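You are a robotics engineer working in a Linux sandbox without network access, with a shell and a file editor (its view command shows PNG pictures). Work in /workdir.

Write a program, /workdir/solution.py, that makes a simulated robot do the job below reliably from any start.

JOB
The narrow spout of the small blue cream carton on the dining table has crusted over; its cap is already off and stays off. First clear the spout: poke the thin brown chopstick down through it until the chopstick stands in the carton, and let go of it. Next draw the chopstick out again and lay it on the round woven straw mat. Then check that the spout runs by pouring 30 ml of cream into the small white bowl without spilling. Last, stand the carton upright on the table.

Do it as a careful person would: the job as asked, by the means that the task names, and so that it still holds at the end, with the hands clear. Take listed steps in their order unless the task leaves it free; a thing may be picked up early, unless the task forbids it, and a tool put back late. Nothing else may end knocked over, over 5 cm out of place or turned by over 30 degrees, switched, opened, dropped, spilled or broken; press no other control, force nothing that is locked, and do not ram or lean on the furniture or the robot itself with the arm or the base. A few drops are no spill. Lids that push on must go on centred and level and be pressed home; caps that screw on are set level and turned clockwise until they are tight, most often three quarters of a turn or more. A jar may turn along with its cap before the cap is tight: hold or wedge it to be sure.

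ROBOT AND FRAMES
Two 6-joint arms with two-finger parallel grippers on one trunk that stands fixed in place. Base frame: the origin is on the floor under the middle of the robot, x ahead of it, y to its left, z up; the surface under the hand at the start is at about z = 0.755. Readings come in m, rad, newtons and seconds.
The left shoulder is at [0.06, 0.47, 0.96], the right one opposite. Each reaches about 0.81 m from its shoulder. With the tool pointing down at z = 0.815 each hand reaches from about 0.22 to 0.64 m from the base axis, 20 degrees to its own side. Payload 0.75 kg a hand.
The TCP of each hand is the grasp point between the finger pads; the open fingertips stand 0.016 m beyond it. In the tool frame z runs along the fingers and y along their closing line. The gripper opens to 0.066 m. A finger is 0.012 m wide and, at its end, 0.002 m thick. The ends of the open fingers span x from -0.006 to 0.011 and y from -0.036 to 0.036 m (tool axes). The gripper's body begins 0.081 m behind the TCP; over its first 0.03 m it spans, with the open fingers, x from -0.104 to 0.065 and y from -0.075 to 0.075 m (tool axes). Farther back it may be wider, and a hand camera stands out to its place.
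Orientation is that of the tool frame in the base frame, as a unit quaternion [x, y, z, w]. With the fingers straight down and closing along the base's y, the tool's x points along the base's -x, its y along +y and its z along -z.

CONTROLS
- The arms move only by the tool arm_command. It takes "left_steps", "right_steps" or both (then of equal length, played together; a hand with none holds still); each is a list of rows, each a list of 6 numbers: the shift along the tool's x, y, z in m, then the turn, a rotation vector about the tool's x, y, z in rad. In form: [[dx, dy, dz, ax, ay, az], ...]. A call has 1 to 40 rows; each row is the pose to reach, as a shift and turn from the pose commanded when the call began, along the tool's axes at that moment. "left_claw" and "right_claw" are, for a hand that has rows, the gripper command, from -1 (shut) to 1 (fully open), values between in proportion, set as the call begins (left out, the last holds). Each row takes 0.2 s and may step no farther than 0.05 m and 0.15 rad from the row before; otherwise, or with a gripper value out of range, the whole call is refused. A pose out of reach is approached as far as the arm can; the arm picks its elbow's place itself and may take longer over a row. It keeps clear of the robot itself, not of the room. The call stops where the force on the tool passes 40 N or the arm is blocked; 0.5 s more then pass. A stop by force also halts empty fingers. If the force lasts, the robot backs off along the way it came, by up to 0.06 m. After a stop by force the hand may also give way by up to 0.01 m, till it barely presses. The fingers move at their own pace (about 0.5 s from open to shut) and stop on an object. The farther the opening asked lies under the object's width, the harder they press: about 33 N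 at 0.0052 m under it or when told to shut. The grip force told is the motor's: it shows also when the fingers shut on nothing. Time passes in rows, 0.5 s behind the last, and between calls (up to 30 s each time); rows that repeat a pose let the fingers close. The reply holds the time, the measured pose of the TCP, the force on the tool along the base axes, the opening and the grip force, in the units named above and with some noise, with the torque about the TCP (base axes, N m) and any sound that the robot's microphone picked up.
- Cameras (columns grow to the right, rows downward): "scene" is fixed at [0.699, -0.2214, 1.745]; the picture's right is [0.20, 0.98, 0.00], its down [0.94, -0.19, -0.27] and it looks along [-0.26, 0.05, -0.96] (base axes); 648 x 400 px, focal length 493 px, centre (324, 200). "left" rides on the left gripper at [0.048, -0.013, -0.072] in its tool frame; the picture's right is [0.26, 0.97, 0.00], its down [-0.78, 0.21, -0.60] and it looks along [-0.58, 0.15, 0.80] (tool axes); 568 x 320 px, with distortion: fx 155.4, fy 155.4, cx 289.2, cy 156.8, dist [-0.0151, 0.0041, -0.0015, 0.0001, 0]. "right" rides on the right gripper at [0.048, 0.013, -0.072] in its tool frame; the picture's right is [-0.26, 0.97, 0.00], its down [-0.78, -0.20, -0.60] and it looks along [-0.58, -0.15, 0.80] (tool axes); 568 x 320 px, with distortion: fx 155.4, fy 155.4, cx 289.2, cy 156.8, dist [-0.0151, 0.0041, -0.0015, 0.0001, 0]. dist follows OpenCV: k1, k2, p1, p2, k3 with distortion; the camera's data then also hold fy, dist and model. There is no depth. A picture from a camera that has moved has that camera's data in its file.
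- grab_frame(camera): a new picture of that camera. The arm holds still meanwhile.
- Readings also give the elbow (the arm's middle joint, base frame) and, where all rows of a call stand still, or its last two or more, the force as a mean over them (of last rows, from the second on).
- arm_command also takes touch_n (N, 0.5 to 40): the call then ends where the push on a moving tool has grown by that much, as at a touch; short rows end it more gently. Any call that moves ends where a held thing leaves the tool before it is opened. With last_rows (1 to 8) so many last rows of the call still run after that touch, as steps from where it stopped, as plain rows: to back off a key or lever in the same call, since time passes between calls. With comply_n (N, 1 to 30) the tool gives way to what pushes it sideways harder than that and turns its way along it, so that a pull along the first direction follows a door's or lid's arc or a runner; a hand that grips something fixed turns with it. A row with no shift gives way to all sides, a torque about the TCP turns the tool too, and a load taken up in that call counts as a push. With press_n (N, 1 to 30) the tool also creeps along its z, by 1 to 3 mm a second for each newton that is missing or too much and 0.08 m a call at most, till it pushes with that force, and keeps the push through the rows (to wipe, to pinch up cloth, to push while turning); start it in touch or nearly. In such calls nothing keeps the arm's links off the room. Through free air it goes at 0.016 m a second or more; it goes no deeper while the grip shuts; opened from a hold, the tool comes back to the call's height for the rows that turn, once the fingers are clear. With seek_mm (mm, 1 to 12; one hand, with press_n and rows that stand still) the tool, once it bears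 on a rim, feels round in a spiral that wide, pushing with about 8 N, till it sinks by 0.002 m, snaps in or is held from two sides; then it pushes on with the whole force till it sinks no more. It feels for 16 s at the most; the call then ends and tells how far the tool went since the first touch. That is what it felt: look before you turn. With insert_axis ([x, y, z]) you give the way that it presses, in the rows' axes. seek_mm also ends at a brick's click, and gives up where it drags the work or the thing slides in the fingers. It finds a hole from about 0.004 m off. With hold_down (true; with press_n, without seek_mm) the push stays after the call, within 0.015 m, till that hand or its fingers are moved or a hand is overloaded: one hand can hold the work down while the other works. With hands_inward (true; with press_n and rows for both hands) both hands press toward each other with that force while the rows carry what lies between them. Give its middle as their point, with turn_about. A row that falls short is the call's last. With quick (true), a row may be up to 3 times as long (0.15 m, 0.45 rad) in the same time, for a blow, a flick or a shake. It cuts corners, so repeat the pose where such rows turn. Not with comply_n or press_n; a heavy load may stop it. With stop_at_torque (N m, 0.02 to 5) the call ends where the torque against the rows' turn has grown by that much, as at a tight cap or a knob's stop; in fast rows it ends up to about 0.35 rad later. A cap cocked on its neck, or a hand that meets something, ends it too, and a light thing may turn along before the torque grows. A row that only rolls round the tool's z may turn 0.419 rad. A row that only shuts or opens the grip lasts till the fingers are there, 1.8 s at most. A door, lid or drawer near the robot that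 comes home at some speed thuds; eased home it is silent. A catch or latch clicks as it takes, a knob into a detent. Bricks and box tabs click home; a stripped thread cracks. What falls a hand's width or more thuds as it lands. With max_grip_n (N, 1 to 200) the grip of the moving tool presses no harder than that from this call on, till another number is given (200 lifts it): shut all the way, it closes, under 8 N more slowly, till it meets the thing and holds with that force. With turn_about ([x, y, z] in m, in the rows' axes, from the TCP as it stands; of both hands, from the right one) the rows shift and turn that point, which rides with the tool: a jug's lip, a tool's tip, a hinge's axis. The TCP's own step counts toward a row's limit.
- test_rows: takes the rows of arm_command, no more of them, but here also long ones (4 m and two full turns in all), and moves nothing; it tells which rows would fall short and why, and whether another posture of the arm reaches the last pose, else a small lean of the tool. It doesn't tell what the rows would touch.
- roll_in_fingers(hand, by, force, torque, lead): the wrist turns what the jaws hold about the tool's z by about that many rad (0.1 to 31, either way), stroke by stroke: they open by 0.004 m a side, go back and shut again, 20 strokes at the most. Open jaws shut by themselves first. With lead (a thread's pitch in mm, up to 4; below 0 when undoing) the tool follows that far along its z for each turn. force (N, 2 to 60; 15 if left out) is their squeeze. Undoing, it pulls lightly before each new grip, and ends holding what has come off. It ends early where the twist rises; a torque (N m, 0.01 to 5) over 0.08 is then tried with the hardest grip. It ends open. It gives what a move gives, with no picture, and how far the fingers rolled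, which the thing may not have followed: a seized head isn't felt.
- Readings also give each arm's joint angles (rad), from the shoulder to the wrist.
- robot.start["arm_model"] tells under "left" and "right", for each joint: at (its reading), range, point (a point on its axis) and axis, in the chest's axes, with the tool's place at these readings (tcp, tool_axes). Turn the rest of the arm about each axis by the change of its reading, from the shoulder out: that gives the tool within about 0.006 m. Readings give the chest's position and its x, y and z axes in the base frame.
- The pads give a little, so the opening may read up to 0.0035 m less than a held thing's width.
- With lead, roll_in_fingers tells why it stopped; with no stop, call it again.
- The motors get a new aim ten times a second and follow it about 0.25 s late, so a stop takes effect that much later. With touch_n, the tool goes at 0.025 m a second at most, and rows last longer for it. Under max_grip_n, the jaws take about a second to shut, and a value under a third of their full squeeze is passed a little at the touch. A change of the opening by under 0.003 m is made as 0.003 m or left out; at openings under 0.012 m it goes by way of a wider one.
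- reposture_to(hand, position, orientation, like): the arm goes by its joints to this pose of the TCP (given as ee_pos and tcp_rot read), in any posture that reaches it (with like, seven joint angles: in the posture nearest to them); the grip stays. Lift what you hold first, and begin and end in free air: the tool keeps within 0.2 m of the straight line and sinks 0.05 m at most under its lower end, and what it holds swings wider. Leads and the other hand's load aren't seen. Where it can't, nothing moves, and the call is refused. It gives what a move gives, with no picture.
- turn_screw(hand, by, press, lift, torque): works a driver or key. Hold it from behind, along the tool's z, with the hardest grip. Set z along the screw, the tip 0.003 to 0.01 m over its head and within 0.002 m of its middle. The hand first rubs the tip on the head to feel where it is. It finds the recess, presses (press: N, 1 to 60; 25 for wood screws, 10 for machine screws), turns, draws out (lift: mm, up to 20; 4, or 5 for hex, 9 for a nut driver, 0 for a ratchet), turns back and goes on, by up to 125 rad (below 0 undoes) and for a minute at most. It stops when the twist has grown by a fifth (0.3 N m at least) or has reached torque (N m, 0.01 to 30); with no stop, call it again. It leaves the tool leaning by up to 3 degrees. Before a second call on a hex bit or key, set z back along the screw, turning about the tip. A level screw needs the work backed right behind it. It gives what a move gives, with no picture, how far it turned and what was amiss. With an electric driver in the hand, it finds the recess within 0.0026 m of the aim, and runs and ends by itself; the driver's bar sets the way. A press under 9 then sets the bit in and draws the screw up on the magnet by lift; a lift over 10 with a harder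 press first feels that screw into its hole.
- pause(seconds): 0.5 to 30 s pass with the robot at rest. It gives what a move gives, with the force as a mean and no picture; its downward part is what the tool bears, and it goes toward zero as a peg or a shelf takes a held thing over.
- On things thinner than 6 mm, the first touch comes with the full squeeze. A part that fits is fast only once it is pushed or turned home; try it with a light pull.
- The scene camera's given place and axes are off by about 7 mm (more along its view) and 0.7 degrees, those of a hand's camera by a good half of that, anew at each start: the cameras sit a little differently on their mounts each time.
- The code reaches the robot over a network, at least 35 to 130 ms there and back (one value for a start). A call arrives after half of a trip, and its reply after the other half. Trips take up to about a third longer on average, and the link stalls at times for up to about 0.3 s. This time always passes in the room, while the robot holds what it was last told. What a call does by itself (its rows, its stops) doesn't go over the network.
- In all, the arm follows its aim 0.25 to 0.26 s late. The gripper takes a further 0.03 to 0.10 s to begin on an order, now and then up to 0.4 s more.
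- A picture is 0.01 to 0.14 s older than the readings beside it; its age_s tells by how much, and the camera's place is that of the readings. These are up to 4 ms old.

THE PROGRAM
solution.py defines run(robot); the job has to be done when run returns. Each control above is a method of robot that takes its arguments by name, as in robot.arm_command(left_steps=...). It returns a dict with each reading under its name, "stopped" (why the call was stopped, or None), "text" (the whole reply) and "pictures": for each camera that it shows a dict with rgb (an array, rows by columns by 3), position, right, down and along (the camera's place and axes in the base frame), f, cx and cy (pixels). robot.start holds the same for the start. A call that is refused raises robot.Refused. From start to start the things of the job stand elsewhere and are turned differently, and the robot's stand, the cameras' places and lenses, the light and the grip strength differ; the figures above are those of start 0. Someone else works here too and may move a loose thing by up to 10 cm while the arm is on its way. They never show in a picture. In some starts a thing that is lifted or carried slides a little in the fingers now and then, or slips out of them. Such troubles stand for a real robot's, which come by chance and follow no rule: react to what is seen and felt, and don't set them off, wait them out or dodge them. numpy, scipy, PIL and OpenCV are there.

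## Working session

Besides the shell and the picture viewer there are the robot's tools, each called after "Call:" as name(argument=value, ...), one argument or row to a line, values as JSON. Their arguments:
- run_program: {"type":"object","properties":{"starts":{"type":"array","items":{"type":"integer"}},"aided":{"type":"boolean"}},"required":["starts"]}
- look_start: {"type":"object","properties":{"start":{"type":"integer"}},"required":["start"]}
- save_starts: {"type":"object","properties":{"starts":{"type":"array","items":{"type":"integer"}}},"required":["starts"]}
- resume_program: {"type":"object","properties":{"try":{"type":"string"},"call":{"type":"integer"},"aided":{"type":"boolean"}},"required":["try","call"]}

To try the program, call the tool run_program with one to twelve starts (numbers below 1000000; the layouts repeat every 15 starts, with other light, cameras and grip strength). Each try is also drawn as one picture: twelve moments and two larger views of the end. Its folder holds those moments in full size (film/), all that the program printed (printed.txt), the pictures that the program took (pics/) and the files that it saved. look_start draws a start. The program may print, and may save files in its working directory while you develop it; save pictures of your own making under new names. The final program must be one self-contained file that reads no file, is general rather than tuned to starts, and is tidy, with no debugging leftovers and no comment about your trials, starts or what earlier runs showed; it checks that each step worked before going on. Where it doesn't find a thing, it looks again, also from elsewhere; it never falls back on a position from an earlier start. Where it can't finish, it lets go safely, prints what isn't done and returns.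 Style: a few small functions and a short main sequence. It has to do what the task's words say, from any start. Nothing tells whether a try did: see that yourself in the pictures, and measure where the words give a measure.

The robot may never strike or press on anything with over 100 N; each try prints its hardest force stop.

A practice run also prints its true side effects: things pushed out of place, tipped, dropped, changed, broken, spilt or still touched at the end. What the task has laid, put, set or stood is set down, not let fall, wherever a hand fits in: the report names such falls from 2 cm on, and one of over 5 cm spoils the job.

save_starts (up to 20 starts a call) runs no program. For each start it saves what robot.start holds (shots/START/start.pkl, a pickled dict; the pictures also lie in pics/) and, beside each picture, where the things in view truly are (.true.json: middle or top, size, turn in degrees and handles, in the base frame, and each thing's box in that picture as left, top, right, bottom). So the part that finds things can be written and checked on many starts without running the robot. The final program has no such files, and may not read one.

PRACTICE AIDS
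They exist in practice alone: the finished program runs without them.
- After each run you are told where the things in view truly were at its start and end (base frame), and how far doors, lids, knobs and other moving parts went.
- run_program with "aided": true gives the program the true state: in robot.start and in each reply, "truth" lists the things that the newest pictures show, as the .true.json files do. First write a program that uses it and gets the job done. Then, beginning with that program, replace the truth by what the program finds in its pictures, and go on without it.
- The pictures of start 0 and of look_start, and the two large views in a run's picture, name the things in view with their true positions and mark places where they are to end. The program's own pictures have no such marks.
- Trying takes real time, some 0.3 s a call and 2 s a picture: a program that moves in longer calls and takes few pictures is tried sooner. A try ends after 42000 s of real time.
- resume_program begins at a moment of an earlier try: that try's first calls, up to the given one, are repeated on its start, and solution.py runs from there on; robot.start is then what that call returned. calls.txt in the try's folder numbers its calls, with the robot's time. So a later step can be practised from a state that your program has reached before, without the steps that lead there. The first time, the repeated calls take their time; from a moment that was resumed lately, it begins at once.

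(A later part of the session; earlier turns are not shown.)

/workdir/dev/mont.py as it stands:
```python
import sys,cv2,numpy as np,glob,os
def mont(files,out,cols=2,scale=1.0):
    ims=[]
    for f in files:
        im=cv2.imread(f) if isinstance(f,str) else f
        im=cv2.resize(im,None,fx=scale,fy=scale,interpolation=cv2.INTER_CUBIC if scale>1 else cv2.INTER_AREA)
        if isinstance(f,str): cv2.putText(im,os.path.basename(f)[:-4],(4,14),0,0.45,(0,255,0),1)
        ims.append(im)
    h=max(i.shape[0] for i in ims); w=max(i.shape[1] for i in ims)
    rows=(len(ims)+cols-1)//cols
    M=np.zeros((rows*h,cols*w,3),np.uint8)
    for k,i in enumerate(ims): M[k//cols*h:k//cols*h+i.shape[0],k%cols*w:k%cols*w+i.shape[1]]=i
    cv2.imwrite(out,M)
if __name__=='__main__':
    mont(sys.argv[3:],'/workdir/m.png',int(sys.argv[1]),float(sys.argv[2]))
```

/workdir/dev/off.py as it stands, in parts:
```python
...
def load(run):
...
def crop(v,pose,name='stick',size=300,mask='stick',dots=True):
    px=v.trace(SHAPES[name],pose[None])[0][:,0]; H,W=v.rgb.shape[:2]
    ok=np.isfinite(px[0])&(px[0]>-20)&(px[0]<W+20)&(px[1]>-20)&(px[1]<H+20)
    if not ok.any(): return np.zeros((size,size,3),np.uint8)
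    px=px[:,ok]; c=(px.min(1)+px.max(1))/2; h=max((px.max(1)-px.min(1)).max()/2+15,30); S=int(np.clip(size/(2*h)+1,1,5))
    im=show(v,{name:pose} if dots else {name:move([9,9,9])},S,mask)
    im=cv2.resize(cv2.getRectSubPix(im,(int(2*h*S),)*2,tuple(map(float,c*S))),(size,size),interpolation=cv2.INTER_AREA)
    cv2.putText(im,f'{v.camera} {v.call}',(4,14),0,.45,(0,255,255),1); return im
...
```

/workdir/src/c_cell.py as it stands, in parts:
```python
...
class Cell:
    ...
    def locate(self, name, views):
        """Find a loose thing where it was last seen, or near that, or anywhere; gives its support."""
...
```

View /workdir/runs/026_start57/film.png

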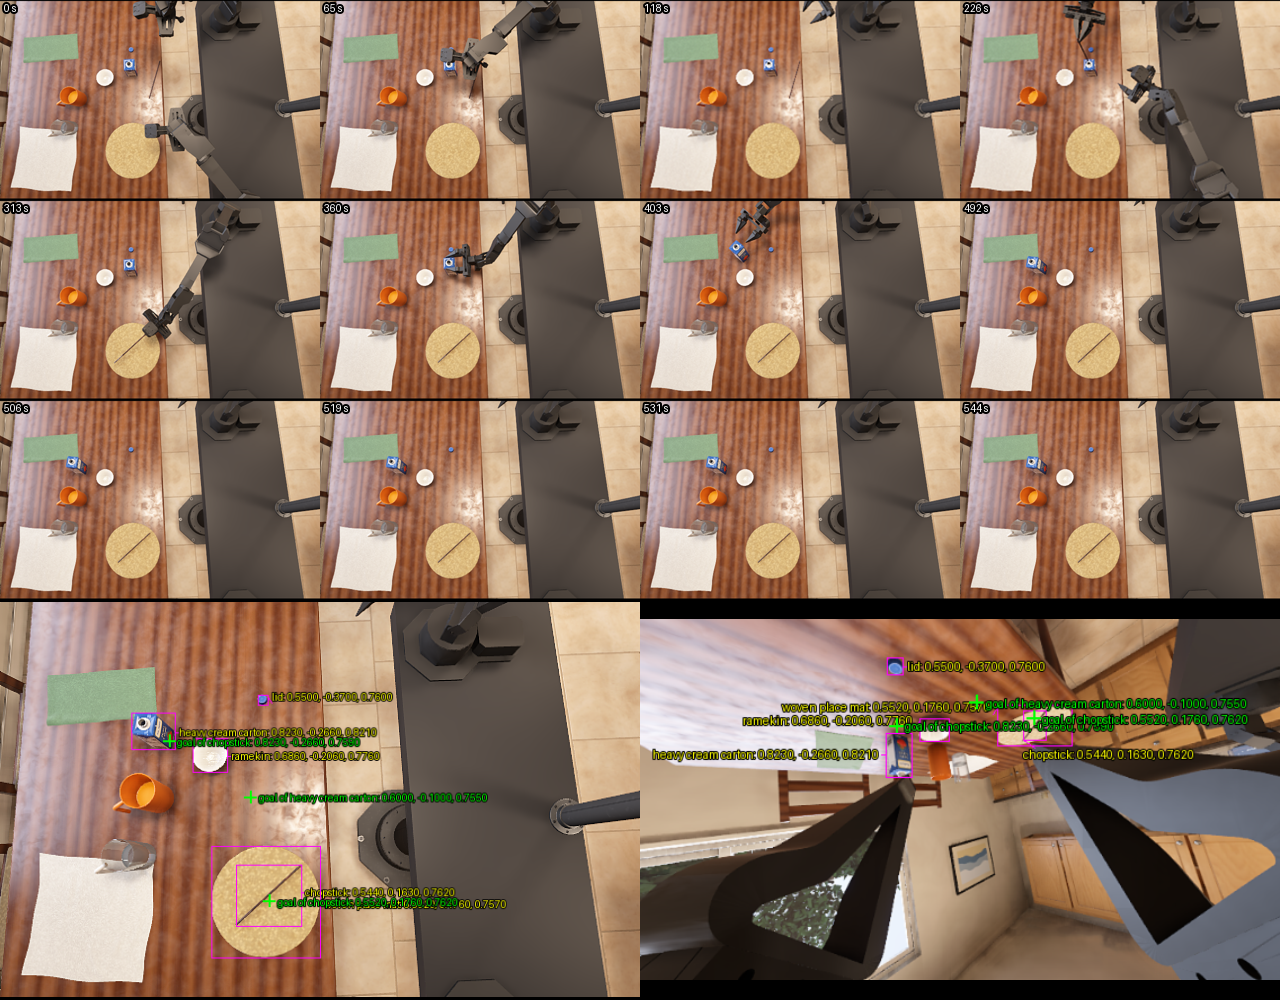

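```bash
cd /workdir; cat > dev/x1.py <<'E'
import pickle, sys, numpy as np
np.set_printoptions(precision=4, suppress=True, linewidth=200)
start, log, cases = pickle.load(open(f'/workdir/runs/{sys.argv[1]}/log.pkl','rb'))
a, b = int(sys.argv[2]), int(sys.argv[3])
nm = sys.argv[4] if len(sys.argv) > 4 else 'heavy cream carton'
for i, (name, kw, r) in enumerate(log[a-1:b], a):
    if r is None: print(i, name, 'REFUSED'); continue
    t = [x for x in r.get('truth') or [] if x['name'] == nm]
    s = ''
    if 'right_ee_pos' in r:
        s = 't %.1f ee %s w %.4f f %.1f F %s' % (r['t'], np.array(r['right_ee_pos']), r['right_gripper_width'], r['right_finger_force'], np.array(r['right_contact_force']))
    print(i, name, kw.get('camera', ''), len(kw.get('right_steps', [])) or '', s, (np.array(t[0]['centre']), t[0].get('tilt')) if t and name == 'grab_frame' else '', r.get('sound', ''))
E
python dev/x1.py 026_start57 234 262; python dev/x1.py 026_start57 287 312;  python dev/x1.py 026_start57 345 362; python - <<'E'
import pickle
start, log, cases = pickle.load(open('/workdir/runs/026_start57/log.pkl','rb'))
print(log[255][2]['text']); print(log[352][2]['text']); print(log[353][2]['text'])
E
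```

```text
234 grab_frame right   (array([ 0.545, -0.242,  0.821]), 0) 
235 arm_command  6 t 352.7 ee [ 0.5457 -0.264   0.849 ] w 0.0660 f 0.0 F [-9.6 -4.9  6.4]  
236 arm_command  1 t 353.6 ee [ 0.5469 -0.2602  0.8504] w 0.0660 f 0.1 F [-1.7 -1.4 -9.8]  
237 arm_command  1 t 354.3 ee [ 0.547  -0.2599  0.8525] w 0.0660 f 0.0 F [ 0.7 -1.3 -8.4]  
238 arm_command  2 t 355.9 ee [ 0.5471 -0.2597  0.8531] w 0.0537 f 13.9 F [ 1.9 -0.1 -1. ]  
239 pause   t 357.0 ee [ 0.5472 -0.2596  0.8534] w 0.0537 f 13.4 F [ 1.9  1.2 -1.6]  
240 grab_frame right   (array([ 0.545, -0.24 ,  0.823]), 1) 
241 arm_command  4 t 358.6 ee [ 0.5428 -0.2619  0.894 ] w 0.0530 f 12.1 F [ 10.2   6.4 -12.2]  
242 pause   t 359.6 ee [ 0.5425 -0.2621  0.8941] w 0.0530 f 12.3 F [ 10.2   7.1 -12.3]  
243 grab_frame scene   (array([ 0.542, -0.243,  0.84 ]), 1) 
244 grab_frame left   (array([ 0.542, -0.243,  0.84 ]), 1) 
245 grab_frame right   (array([ 0.542, -0.243,  0.84 ]), 1) 
246 pause   t 361.3 ee [ 0.5423 -0.2622  0.8942] w 0.0530 f 12.3 F [  9.2   6.7 -13.1]  
247 grab_frame right   (array([ 0.542, -0.243,  0.84 ]), 1) 
248 arm_command  12 t 364.8 ee [ 0.6777 -0.3322  0.9099] w 0.0530 f 12.3 F [-15.1  -3.6   5.2]  
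249 pause   t 366.0 ee [ 0.6782 -0.332   0.91  ] w 0.0530 f 12.5 F [-13.9  -3.    4.4]  
250 grab_frame scene   (array([ 0.691, -0.31 ,  0.858]), 13) 
251 grab_frame left   (array([ 0.691, -0.31 ,  0.858]), 13) 
252 grab_frame right   (array([ 0.691, -0.31 ,  0.858]), 13) 
253 pause   t 367.4 ee [ 0.6784 -0.332   0.9099] w 0.0530 f 12.4 F [-12.5  -3.2   3.8]  
254 grab_frame right   (array([ 0.691, -0.31 ,  0.858]), 13) 
255 arm_command  7 t 369.8 ee [ 0.6939 -0.3266  0.8998] w 0.0530 f 12.6 F [  0.8   2.3 -11.4]  
256 arm_command  15 t 373.0 ee [ 0.6869 -0.2832  0.8816] w 0.0048 f 0.0 F [-0.3  0.3 -0.6]  
257 pause   t 374.6 ee [ 0.6869 -0.2832  0.8816] w 0.0000 f 19.9 F [-0.6 -0.9  0.3]  
258 arm_command  2 t 375.8 ee [ 0.6869 -0.2832  0.8816] w 0.0341 f 0.1 F [-0.4  0.1  0.1]  
259 arm_command  12 t 378.8 ee [ 0.6923 -0.3278  0.8998] w 0.0341 f 0.1 F [16.2  6.2 -9.2]  
260 reposture_to   t 379.6 ee [ 0.6917 -0.3274  0.8955] w 0.0341 f 0.0 F [0.7 0.3 5. ]  
261 arm_command  27 t 385.6 ee [ 0.3419 -0.4526  1.0652] w 0.0341 f 0.0 F [12.6 -2.6  1.5]  
262 pause   t 386.7 ee [ 0.3418 -0.4518  1.0661] w 0.0341 f 0.1 F [11.3 -3.5  0.9]  
287 grab_frame right   (array([ 0.706, -0.338,  0.821]), 0) 
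288 arm_command  6 t 409.8 ee [ 0.711  -0.356   0.8657] w 0.0660 f 0.1 F [-16.7  -1.6   6.2]  
289 arm_command  1 t 410.6 ee [ 0.7127 -0.3555  0.8638] w 0.0660 f 0.1 F [-18.   -0.4   5.9]  
290 arm_command  2 t 412.0 ee [ 0.7143 -0.3546  0.8637] w 0.0539 f 14.0 F [-12.7  -0.1   6. ]  
291 pause   t 413.1 ee [ 0.7143 -0.3545  0.8637] w 0.0537 f 14.0 F [-11.9  -0.4   6. ]  
292 grab_frame right   (array([ 0.707, -0.337,  0.822]), 1) 
293 arm_command  4 t 414.5 ee [ 0.7103 -0.3546  0.9019] w 0.0537 f 14.8 F [ 18.4  -0.7 -12. ]  
294 pause   t 415.6 ee [ 0.7101 -0.3547  0.902 ] w 0.0537 f 14.3 F [ 18.5  -0.4 -11.4]  
295 grab_frame scene   (array([ 0.703, -0.338,  0.859]), 1) 
296 grab_frame left   (array([ 0.703, -0.338,  0.859]), 1) 
297 grab_frame right   (array([ 0.703, -0.338,  0.859]), 1) 
298 pause   t 417.0 ee [ 0.7101 -0.3549  0.9023] w 0.0537 f 14.1 F [ 15.3  -0.4 -10.7]  
299 grab_frame right   (array([ 0.703, -0.338,  0.86 ]), 1) 
300 arm_command  7 t 419.4 ee [ 0.7639 -0.3025  0.9194] w 0.0537 f 14.6 F [-21.7  -3.4   4.5]  
301 pause   t 420.4 ee [ 0.7643 -0.3023  0.9192] w 0.0537 f 14.6 F [-19.3  -3.2   4.3]  
302 grab_frame scene   (array([ 0.758, -0.286,  0.878]), 0) 
303 grab_frame left   (array([ 0.758, -0.286,  0.878]), 0) 
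304 grab_frame right   (array([ 0.758, -0.286,  0.878]), 0) 
305 pause   t 421.9 ee [ 0.7644 -0.3022  0.9192] w 0.0537 f 14.7 F [-17.7  -2.5   3.3]  
306 grab_frame right   (array([ 0.758, -0.286,  0.878]), 0) 
307 arm_command  1 t 423.0 ee [ 0.7625 -0.3002  0.9129] w 0.0537 f 14.1 F [1.8 0.3 1.8]  
308 arm_command  15 t 426.6 ee [ 0.7121 -0.2471  0.8447] w 0.0537 f 14.5 F [6.5 1.3 0.7]  
309 arm_command  1 t 427.4 ee [ 0.7123 -0.247   0.8452] w 0.0537 f 14.4 F [11.1  3.1 -8.9]  
310 arm_command  1 t 428.3 ee [ 0.7125 -0.2466  0.8478] w 0.0537 f 14.4 F [ 13.9   4.1 -12.4]  
311 arm_command  1 t 429.1 ee [ 0.7132 -0.2476  0.8493] w 0.0537 f 14.1 F [ 20.9   6.2 -11.9]  
312 pause   t 431.2 ee [ 0.713  -0.2475  0.8498] w 0.0537 f 14.4 F [ 18.8   5.2 -11.1]  
345 pause   t 465.8 ee [ 0.7134 -0.2455  0.8598] w 0.0537 f 14.8 F [ 5.7  1.3 -5.2]  
346 grab_frame right   (array([ 0.731, -0.255,  0.855]), 83) 
347 arm_command  2 t 466.9 ee [ 0.7129 -0.2448  0.8596] w 0.0537 f 14.1 F [ 9.6  3.3 -6.2]  
348 pause   t 468.9 ee [ 0.713  -0.245   0.8599] w 0.0537 f 14.4 F [ 8.2  2.5 -3.9]  
349 grab_frame right   (array([ 0.731, -0.254,  0.857]), 84) 
350 arm_command  2 t 470.0 ee [ 0.713  -0.2452  0.8598] w 0.0537 f 14.3 F [-2.4 -0.5 -6.3]  
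351 pause   t 472.1 ee [ 0.7133 -0.2451  0.861 ] w 0.0537 f 14.0 F [-1.1 -0.4 -5.4]  
352 grab_frame right   (array([ 0.731, -0.254,  0.858]), 86) 
353 arm_command  2 t 474.6 ee [ 0.7136 -0.2448  0.8621] w 0.0070 f 0.0 F [-0.5 -1.1 -1.2]  
354 pause   t 476.2 ee [ 0.7136 -0.2449  0.8619] w 0.0000 f 3.0 F [-0.5 -1.   0.4]  
355 arm_command  2 t 477.4 ee [ 0.7131 -0.2444  0.862 ] w 0.0341 f 0.1 F [ 1.6 -0.1 -1.8]  
356 arm_command  28 t 483.7 ee [ 0.7625 -0.2996  0.9024] w 0.0341 f 0.0 F [-20.4  -1.3   7.1]  
357 reposture_to   t 484.5 ee [ 0.762  -0.2998  0.8973] w 0.0341 f 0.0 F [2.3 0.2 3.6]  
358 arm_command  28 t 490.7 ee [ 0.3426 -0.4507  1.0656] w 0.0341 f 0.1 F [11.1 -3.1  2.5]  
359 pause   t 491.7 ee [ 0.3413 -0.4506  1.065 ] w 0.0341 f 0.0 F [12.1 -3.1  2.2]  
360 grab_frame scene   (array([ 0.823, -0.266,  0.821]), 0) 
361 grab_frame left   (array([ 0.823, -0.266,  0.821]), 0) 
362 grab_frame right   (array([ 0.823, -0.266,  0.821]), 0) 
t: 373.0
left_ee_pos: [0.3366, 0.4511, 1.0654]
left_tcp_rot: [0.408, 0.81, -0.17, 0.386]
left_contact_force: [0.9, -0.7, -0.1]
left_wrist_torque: [-0.01, 0.06, -0.07]
left_gripper_width: 0.066
left_finger_force: 0.1
left_joint angles: [-0.504, -0.492, 0.0, 2.26, 0.892, 1.304, -1.656]
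left_elbow: [-0.018, 0.4272, 1.2522]
right_ee_pos: [0.6869, -0.2832, 0.8816]
right_tcp_rot: [0.794, 0.257, 0.512, 0.204]
right_contact_force: [-0.3, 0.3, -0.6]
right_wrist_torque: [-0.02, -0.02, -0.04]
right_gripper_width: 0.0048
right_finger_force: 0.0
right_joint angles: [0.422, 0.742, 0.0, 1.475, -1.962, 0.485, -1.621]
right_elbow: [0.285, -0.369, 1.141]
right joints allow a turn about the tool's z of: [4.712, -1.396]
chest position: [-0.0001, -0.0, 0.96]
chest axes: [[1.0, 0.0, 0.0], [0.0, 1.0, 0.0], [0.0, 0.0, 1.0]]
stopped in row 9 (right hand): the held thing left the tool; the commanded pose is now the measured one
t: 474.6
left_ee_pos: [0.3365, 0.4516, 1.0653]
left_tcp_rot: [0.408, 0.81, -0.171, 0.385]
left_contact_force: [0.1, 0.0, -0.4]
left_wrist_torque: [0.0, 0.0, -0.01]
left_gripper_width: 0.066
left_finger_force: 0.0
left_joint angles: [-0.506, -0.49, 0.0, 2.257, 0.89, 1.307, -1.655]
left_elbow: [-0.018, 0.4272, 1.253]
right_ee_pos: [0.7136, -0.2448, 0.8621]
right_tcp_rot: [0.429, 0.688, 0.483, 0.33]
right_contact_force: [-0.5, -1.1, -1.2]
right_wrist_torque: [0.11, -0.32, 0.14]
right_gripper_width: 0.007
right_finger_force: 0.0
right_joint angles: [0.3, 0.862, 0.0, 1.374, 2.822, 0.358, -1.349]
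right_elbow: [0.3151, -0.391, 1.1101]
right joints allow a turn about the tool's z of: [4.363, -1.745]
chest position: [-0.0001, -0.0, 0.96]
chest axes: [[1.0, 0.0, 0.0], [0.0, 1.0, 0.0], [0.0, 0.0, 1.0]]
stopped in row 2 (right hand): the held thing left the tool; the commanded pose is now the measured one
t: 476.2
left_ee_pos: [0.3365, 0.4516, 1.0653]
left_tcp_rot: [0.408, 0.81, -0.171, 0.385]
left_contact_force: [-0.1, -0.1, 1.1]
left_mean force: [-0.15, -0.04, 0.13]
left_wrist_torque: [-0.02, 0.0, -0.04]
left_gripper_width: 0.066
left_finger_force: 0.0
left_joint angles: [-0.506, -0.49, 0.0, 2.257, 0.89, 1.307, -1.655]
left_elbow: [-0.018, 0.4272, 1.253]
right_ee_pos: [0.7136, -0.2449, 0.8619]
right_tcp_rot: [0.43, 0.689, 0.483, 0.329]
right_contact_force: [-0.5, -1.0, 0.4]
right_mean force: [-0.46, -1.07, -0.84]
right_wrist_torque: [0.08, -0.31, 0.13]
right_gripper_width: 0.0
right_finger_force: 3.0
right_joint angles: [0.3, 0.862, 0.0, 1.374, 2.826, 0.356, -1.349]
right_elbow: [0.3151, -0.391, 1.1101]
chest position: [-0.0001, -0.0, 0.96]
chest axes: [[1.0, 0.0, 0.0], [0.0, 1.0, 0.0], [0.0, 0.0, 1.0]]
```

```bash
cd /workdir; cat dev/off.py; cat dev/v14.py; awk '$1>=165 && $1<=262' runs/026_start55/verbose.txt | cut -c1-170
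```

```text
import sys,json,pickle,time,glob,os
import numpy as np
sys.path.insert(0,'/workdir/dev')
from mont import mont
for f in sorted(glob.glob('/workdir/src/*.py')): exec(compile(open(f).read(),f,'exec'))
np.set_printoptions(precision=2,suppress=True,linewidth=180)
def layout(s):
    T={t['name']:t for t in json.load(open(f'/workdir/shots/{s%15}/pics/000_scene.true.json'))['things']}
    P={}
    for n,k in (('mat','woven place mat'),('bowl','ramekin'),('carton','heavy cream carton'),('stick','chopstick'),('cap','lid')):
        if k not in T: continue
        t=T[k]; P[n]=move([*t['centre'][:2],TABLE])@turn(Z,radians(t['yaw']))
    P['stick']=P['stick']@move(.003*Z)@turn(X,pi/2)
    return P
class Feed:
    def __init__(s,start): s.start=start
    def grab_frame(s,camera): return s.r
def load(run):
    st,log=pickle.load(open(f'/workdir/runs/{run}/log.pkl','rb'))[:2]
    f=Feed(st); cell=Cell(f); views=[]
    for i,(name,kw,r) in enumerate(log):
        if r is None: continue
        if name=='grab_frame':
            f.r=r; v=View(cell,kw['camera']); v.raw=r['pictures'][kw['camera']]; v.call=i+1; v.truth=r.get('truth'); views.append(v)
        else: cell.reading.update(r)
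    return cell,views,log
def show(v,poses=None,S=2,mask='mat'):
    im=np.clip(v.rgb[:,:,::-1],0,255).copy()
    if mask: im[np.isnan(v.tinted(mask))]+=(0,0,50)
    im=cv2.resize(np.clip(im,0,255).astype(np.uint8),None,fx=S,fy=S,interpolation=cv2.INTER_CUBIC)
    for n,P in (poses or v.cell.poses).items():
        px,nr,sc=v.trace(SHAPES[n],P[None]); vt=votes(v,n,P[None],.0015)[0]
        for p,w in zip(px[:,0].T,vt):
            if np.isfinite(w): cv2.circle(im,tuple((((p+.5)*S-.5)*16).astype(int)),int(12*S),(0,255,0) if w>0 else (255,0,255),-1,cv2.LINE_AA,4)
    cv2.putText(im,f'{v.camera} {getattr(v,"call","")}',(4,16),0,.55,(0,255,255),1)
    return im
def compare(cell,P):
    ns=[n for n in ('mat','bowl','carton','cap','stick') if n in cell.poses and n in P]
    A=np.array([cell.poses[n][:2,3] for n in ns]); B=np.array([P[n][:2,3] for n in ns])
    a,b=A[:3]-A[:3].mean(0),B[:3]-B[:3].mean(0); ang=np.arctan2((a[:,0]*b[:,1]-a[:,1]*b[:,0]).sum(),(a*b).sum())
    R=turn(Z,ang)[:2,:2]; E=((A-A[:3].mean(0))@R.T+B[:3].mean(0)-B)*1e3
    yaw=(np.degrees(bearing(cell.poses['carton'][:,0])+ang-bearing(P['carton'][:,0]))+45)%90-45
    sy=(np.degrees(bearing(cell.poses['stick'][:,2])+ang-bearing(P['stick'][:,2]))+90)%180-90 if 'stick' in ns else 0
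    return ' '.join(f'{n} {e[0]:.1f},{e[1]:.1f}' for n,e in zip(ns,E))+f' cyaw {yaw:.1f} syaw {sy:.1f} gauge {np.degrees(ang):.1f}'
NM={'mat':'woven place mat','bowl':'ramekin','carton':'heavy cream carton','stick':'chopstick','cap':'lid'}
def cases(run,name=None,kind=None,calls=None):
    st,log,C=pickle.load(open(f'{run}/log.pkl','rb')); f=Feed(st)
    for c in C:
        if (name and c['name']!=name) or (kind and c['kind']!=kind) or (calls and c['call'] not in calls): continue
        cell=Cell(f); cell.poses=dict(c['poses']); cell.load,cell.hold=c['load'],c['hold']
        for k,e in c['errors'].items(): cell.errors[k][:]=e
        pass
        V=[]
        for call,cam,post in c['views']:
            f.r=log[call-1][2]; cell.reading.update(lastr(log,call)); v=View(cell,cam); v.call=call; V.append(v)
        cell.reading.update(lastr(log,c['call']))
        yield c,cell,V
def crop(v,pose,name='stick',size=300,mask='stick',dots=True):
    px=v.trace(SHAPES[name],pose[None])[0][:,0]; H,W=v.rgb.shape[:2]
    ok=np.isfinite(px[0])&(px[0]>-20)&(px[0]<W+20)&(px[1]>-20)&(px[1]<H+20)
    if not ok.any(): return np.zeros((size,size,3),np.uint8)
    px=px[:,ok]; c=(px.min(1)+px.max(1))/2; h=max((px.max(1)-px.min(1)).max()/2+15,30); S=int(np.clip(size/(2*h)+1,1,5))
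    im=show(v,{name:pose} if dots else {name:move([9,9,9])},S,mask)
    im=cv2.resize(cv2.getRectSubPix(im,(int(2*h*S),)*2,tuple(map(float,c*S))),(size,size),interpolation=cv2.INTER_AREA)
    cv2.putText(im,f'{v.camera} {v.call}',(4,14),0,.45,(0,255,255),1); return im
def lastr(log,call): return next((r for n,k,r in log[:call][::-1] if r and n!='grab_frame'),{})
from off import *
from multiprocessing import Pool
np.set_printoptions(precision=0,suppress=True)
HALF=np.array([0.0278, 0.0278, 0.0612])
SKIN=np.array([(HALF*(Z+a+u*b+v*np.cross(a,b)),a) for a,b in ((X,Z),(-X,Z),(Y,Z),(-Y,Z),(Z,X)) for u,v in grid(np.linspace(-.9,.9,37),np.linspace(-.85,.85,17))])
MODE=sys.argv[1]
def slid(first,hold,view,now):
    tools=[v.cell.right.links(v.postures['right'][0])[2] for v in (first,view)]
    viewer=(inv(tools[0]@hold)@first.eye())[:3,3]
    points=SKIN[((viewer-SKIN[:,0])*SKIN[:,1]).sum(1)>0,0]
    def img(v):
        r=np.log(v.rgb[...,0].clip(0)+30)
        if MODE=='l': return v.rgb[...,0]
        if MODE=='r': return r
        return r-cv2.GaussianBlur(r,(0,0),float(MODE))
    ims=[img(v) for v in (first,view)]
    def look(i,holds):
        v=(first,view)[i]; P=tools[i]@holds
        s=sample(ims[i],v.project(points@P[:,:3,:3].swapaxes(1,2)+P[:,None,:3,3],v.eye()))
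        s=np.nan_to_num(s-np.nanmean(s,1,keepdims=True)); return s/norm(s,axis=1,keepdims=True)
    ref=look(0,hold[None])[0]; base=(look(1,now[None])@ref)[0]
    for shift,ang in ((.003,.05),(.001,.02),(.0004,.008)):
        k=np.arange(-4,5); H=twist(grid(k*shift,[0],k*shift,[0],np.arange(-6,7)*ang,[0]))@now
        sc=look(1,H)@ref; now=H[sc.argmax()]
    return now,sc.max(),base
def one(run):
    out=run[-11:]; first=None; t=time.process_time(); n=0
    for c,cell,V in cases(run,'carton','track'):
        if first is None: first,h0=V[0],c['hold']; now=h0; continue
        n+=1
        if n%3 and n>2 and c['truth']['heavy cream carton']['tilt']>40: continue
        h,s,b=slid(first,h0,V[0],h0); g=gap(np.eye(4),h@inv(h0))
        out+=' %.0f,%.0f,%.0f(%.0f)'%(g[0]*1e3,g[2]*1e3,np.degrees(g[4]),100*s)
    return out
if __name__=='__main__':
    with Pool(2) as p:
        for o in p.imap(one,[r for r in sorted(glob.glob('/workdir/runs/023_*')) if r[-2:]!='45']): print(o)
168 settle stick 0.48 [ 0.4597 -0.2241  0.869 ] z [0.03 0.09 1.  ] err [-5. -3. -0.] tilt 89
168 settle stick 0.45 [ 0.4604 -0.2219  0.8691] z [0.01 0.05 1.  ] err [-5. -1.  0.] tilt 89
169 choose right cost 0.03 q [ 0.7  -0.08  1.93 -0.38  0.73 -2.61]
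174 settle stick -0.03 [ 0.46   -0.2232  0.8684] z [0.02 0.1  0.99] err [-5. -2. -1.] tilt 89
174 settle stick 0.29 [ 0.4598 -0.2268  0.8682] z [0.02 0.11 0.99] err [-5. -6. -1.] tilt 89
174 choose right cost 0.03 q [ 0.72 -0.08  1.93 -0.42  0.74 -2.58]
181 settle stick 0.31 [ 0.4593 -0.2272  0.8683] z [0.03 0.1  0.99] err [-6. -6. -1.] tilt 89
181 settle stick 0.52 [ 0.4599 -0.2203  0.869 ] z [0.02 0.   1.  ] err [-5.  1.  0.] tilt 89
181 FAILURE lay_stick the stick has been moved
190 settle stick 0.53 [ 0.4613 -0.2194  0.869 ] z [0.01 0.02 1.  ] err [-4.  2. -0.] tilt 89
190 settle stick 0.50 [ 0.4578 -0.2256  0.8682] z [0.05 0.09 0.99] err [-7. -5. -1.] tilt 89
191 choose right cost 0.03 q [ 0.66 -0.12  2.   -0.32  0.63 -2.65]
196 settle stick 0.30 [ 0.4614 -0.2195  0.869 ] z [0.01 0.02 1.  ] err [-4.  2. -0.] tilt 89
196 settle stick 0.29 [ 0.4592 -0.2274  0.8684] z [0.04 0.1  0.99] err [-6. -6. -1.] tilt 89
196 choose right cost 0.03 q [ 0.66 -0.12  2.   -0.32  0.63 -2.65]
203 settle stick -0.14 [ 0.4628 -0.2229  0.869 ] z [-0.    0.05  1.  ] err [-2. -2.  0.] tilt 89
203 settle stick 0.03 [ 0.4603 -0.2293  0.8685] z [0.03 0.1  0.99] err [-5. -8. -1.] tilt 89
203 settle stick 0.12 [ 0.4556 -0.3296  0.758 ] z [0.06 1.   0.  ] err [  -9. -109. -111.] tilt 89
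203 settle stick 0.14 [ 0.4536 -0.3794  0.758 ] z [0.04 1.   0.  ] err [ -11. -158. -111.] tilt 89
203 FAILURE lay_stick the stick has been moved
211 settle stick 0.54 [ 0.4612 -0.22    0.869 ] z [0.02 0.04 1.  ] err [-4.  1. -0.] tilt 89
211 settle stick 0.46 [ 0.4585 -0.2256  0.8682] z [0.05 0.1  0.99] err [-7. -5. -1.] tilt 89
212 choose right cost 0.03 q [ 0.67 -0.11  1.98 -0.32  0.66 -2.65]
217 settle stick 0.30 [ 0.461  -0.2206  0.8689] z [0.02 0.03 1.  ] err [-4.  0. -0.] tilt 89
217 settle stick 0.30 [ 0.4608 -0.2263  0.8686] z [0.02 0.09 1.  ] err [-4. -5. -0.] tilt 89
217 choose right cost 0.03 q [ 0.67 -0.12  1.99 -0.32  0.65 -2.65]
223 settle stick -0.05 [ 0.4613 -0.2238  0.869 ] z [0.02 0.06 1.  ] err [-4. -3.  0.] tilt 89
223 settle stick 0.16 [ 0.4615 -0.2281  0.8683] z [0.01 0.12 0.99] err [-3. -7. -1.] tilt 89
223 settle stick 0.14 [ 0.4567 -0.3095  0.758 ] z [0.04 1.   0.  ] err [  -8.  -89. -111.] tilt 89
223 settle stick 0.18 [ 0.4535 -0.3794  0.758 ] z [0.04 1.   0.  ] err [ -11. -158. -111.] tilt 89
223 FAILURE lay_stick the stick has been moved
227 let_go DONE t 366
231 settle stick 0.48 [ 0.4591 -0.2253  0.8679] z [0.04 0.09 0.99] err [-6. -4. -1.] tilt 89
231 settle stick 0.51 [ 0.4585 -0.2255  0.8682] z [0.05 0.09 0.99] err [-7. -4. -1.] tilt 89
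232 choose right cost 0.03 q [ 0.7  -0.08  1.93 -0.36  0.74 -2.63]
237 settle stick 0.26 [ 0.4592 -0.226   0.8685] z [0.04 0.09 1.  ] err [-6. -5. -1.] tilt 89
237 settle stick 0.26 [ 0.4602 -0.2265  0.8686] z [0.03 0.09 1.  ] err [-5. -5. -0.] tilt 89
237 choose right cost 0.03 q [ 0.69 -0.09  1.93 -0.35  0.73 -2.63]
242 settle stick 0.19 [ 0.4602 -0.226   0.8685] z [0.03 0.09 1.  ] err [-5. -5. -1.] tilt 89
242 settle stick 0.31 [ 0.4614 -0.2269  0.8688] z [0.01 0.06 1.  ] err [-4. -6. -0.] tilt 89
242 settle stick 0.12 [ 0.4576 -0.2955  0.758 ] z [0.06 1.   0.  ] err [  -7.  -75. -111.] tilt 89
242 settle stick 0.19 [ 0.4202 -0.4062  0.758 ] z [0.74 0.67 0.  ] err [ -45. -185. -111.] tilt 89
247 take stick width 0.0045
250 settle stick 0.71 [ 0.4315 -0.2408  1.0298] z [-0.23 -0.14  0.96] err [-3.  0. -0.] tilt 99
250 settle stick 0.70 [ 0.4346 -0.2401  1.0141] z [-0.23 -0.13  0.97] err [  1.   1. -16.] tilt 99
250 track_stick seen 0.71 hold [-0.0565  0.0015  0.077 ] [ 0.6406 -0.001  -0.7678] err [-3.  0. -0.] tilt 99
250 choose right cost 0.00 q [ 0.98  0.71  1.37  2.17 -0.44 -1.88]
255 settle mat 0.72 [0.5487 0.0743 0.755 ] z [0. 0. 1.] err [-5.  1.  0.] tilt 0
255 settle mat 0.72 [0.5488 0.0743 0.755 ] z [0. 0. 1.] err [-5.  1.  0.] tilt 0
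258 settle stick 0.66 [0.5481 0.0685 0.859 ] z [-0.86 -0.51  0.03] err [-5.  2. -1.] tilt 66
258 settle stick 0.66 [0.5482 0.0686 0.859 ] z [-0.86 -0.51  0.03] err [-5.  2. -1.] tilt 66
258 track_stick seen 0.66 hold [-0.0571  0.0002  0.0765] [ 0.6322 -0.0043 -0.7748] err [-5.  2. -1.] tilt 66
258 choose right cost 0.00 q [ 0.99  0.71  1.38  2.13 -0.43 -1.84]
```

```bash
cd /workdir/dev; export OMP_NUM_THREADS=1 OPENBLAS_NUM_THREADS=1; cat > x2.py <<'E'
from off import *
ims=[]
for c,cell,V in cases('/workdir/runs/026_start55','stick','locate',[168,174,181,203]):
    s=cell.locate('stick',V); P=cell.poses['stick']; print(c['call'],s,P[:3,3],P[:3,2],cell.poses['carton'][:3,3]*1e3, np.degrees(cell.errors['right'][:6]), cell.errors['scene']*1e3)
    for v in V: ims.append(crop(v,P,size=400))
mont(ims,'/workdir/m.png',3)
E
python x2.py; head -12 ../runs/026_start55/verbose.txt | cut -c1-200
```

```text
168 0.478999831459739 [ 0.46 -0.22  0.87] [0.03 0.09 1.  ] [ 462.57 -220.75  755.  ] [ 0.54 -0.1  -0.17 -0.36  0.51 -0.49] [ 4.5  -7.43 -2.   -2.9  -2.65 -5.66]
174 0.28780627250671387 [ 0.46 -0.23  0.87] [0.02 0.11 0.99] [ 462.57 -220.75  755.  ] [ 0.54 -0.1  -0.17 -0.36  0.51 -0.49] [ 4.5  -7.43 -2.   -2.9  -2.65 -5.66]
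181 0.5238095238095238 [ 0.46 -0.22  0.87] [0.02 0.   1.  ] [ 462.57 -220.75  755.  ] [ 0.54 -0.1  -0.17 -0.36  0.51 -0.49] [ 4.5  -7.43 -2.   -2.9  -2.65 -5.66]
203 -0.14364449183146158 [ 0.46 -0.22  0.87] [0.01 0.02 1.  ] [ 462.57 -220.75  755.  ] [ 0.54 -0.1  -0.17 -0.36  0.51 -0.49] [ 4.5  -7.43 -2.   -2.9  -2.65 -5.66]
88 settle stick 0.39 [ 0.3365 -0.3528  0.7578] z [ 0.39 -0.92  0.  ] err [-5.  3. -0.] tilt 0
88 calibrate scene 0.66  left 0.90 [ 1.   0.1  0.1 -2.5  2.5  0.7] right 0.98 [ 0.5 -0.1 -0.2 -0.4  0.5 -0.5]
88 find_things DONE t 149
92 settle stick 0.42 [ 0.3352 -0.3512  0.7579] z [ 0.39 -0.92  0.  ] err [-6.  5. -0.] tilt 0
92 settle stick 0.41 [ 0.3347 -0.3499  0.7579] z [ 0.39 -0.92  0.  ] err [-6.  6. -0.] tilt 0
96 settle stick 0.42 [ 0.3344 -0.3493  0.7579] z [ 0.39 -0.92  0.  ] err [-7.  7. -0.] tilt 0
96 settle stick 0.41 [ 0.3339 -0.3481  0.7579] z [ 0.39 -0.92  0.  ] err [-7.  8. -0.] tilt 0
100 settle stick 0.47 [ 0.3353 -0.3511  0.7581] z [ 0.39 -0.92  0.  ] err [-6.  5.  0.] tilt 0
100 settle stick 0.47 [ 0.3348 -0.3498  0.7581] z [ 0.39 -0.92  0.  ] err [-6.  6.  0.] tilt 0
104 settle stick 0.43 [ 0.3373 -0.3546  0.7573] z [ 0.4  -0.92  0.  ] err [-4.  1. -1.] tilt 0
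104 settle stick 0.43 [ 0.3373 -0.3546  0.7574] z [ 0.4  -0.92  0.  ] err [-4.  1. -1.] tilt 0
106 choose right cost 0.00 q [ 0.66 -0.    2.13  0.01  1.01 -1.3 ]
```

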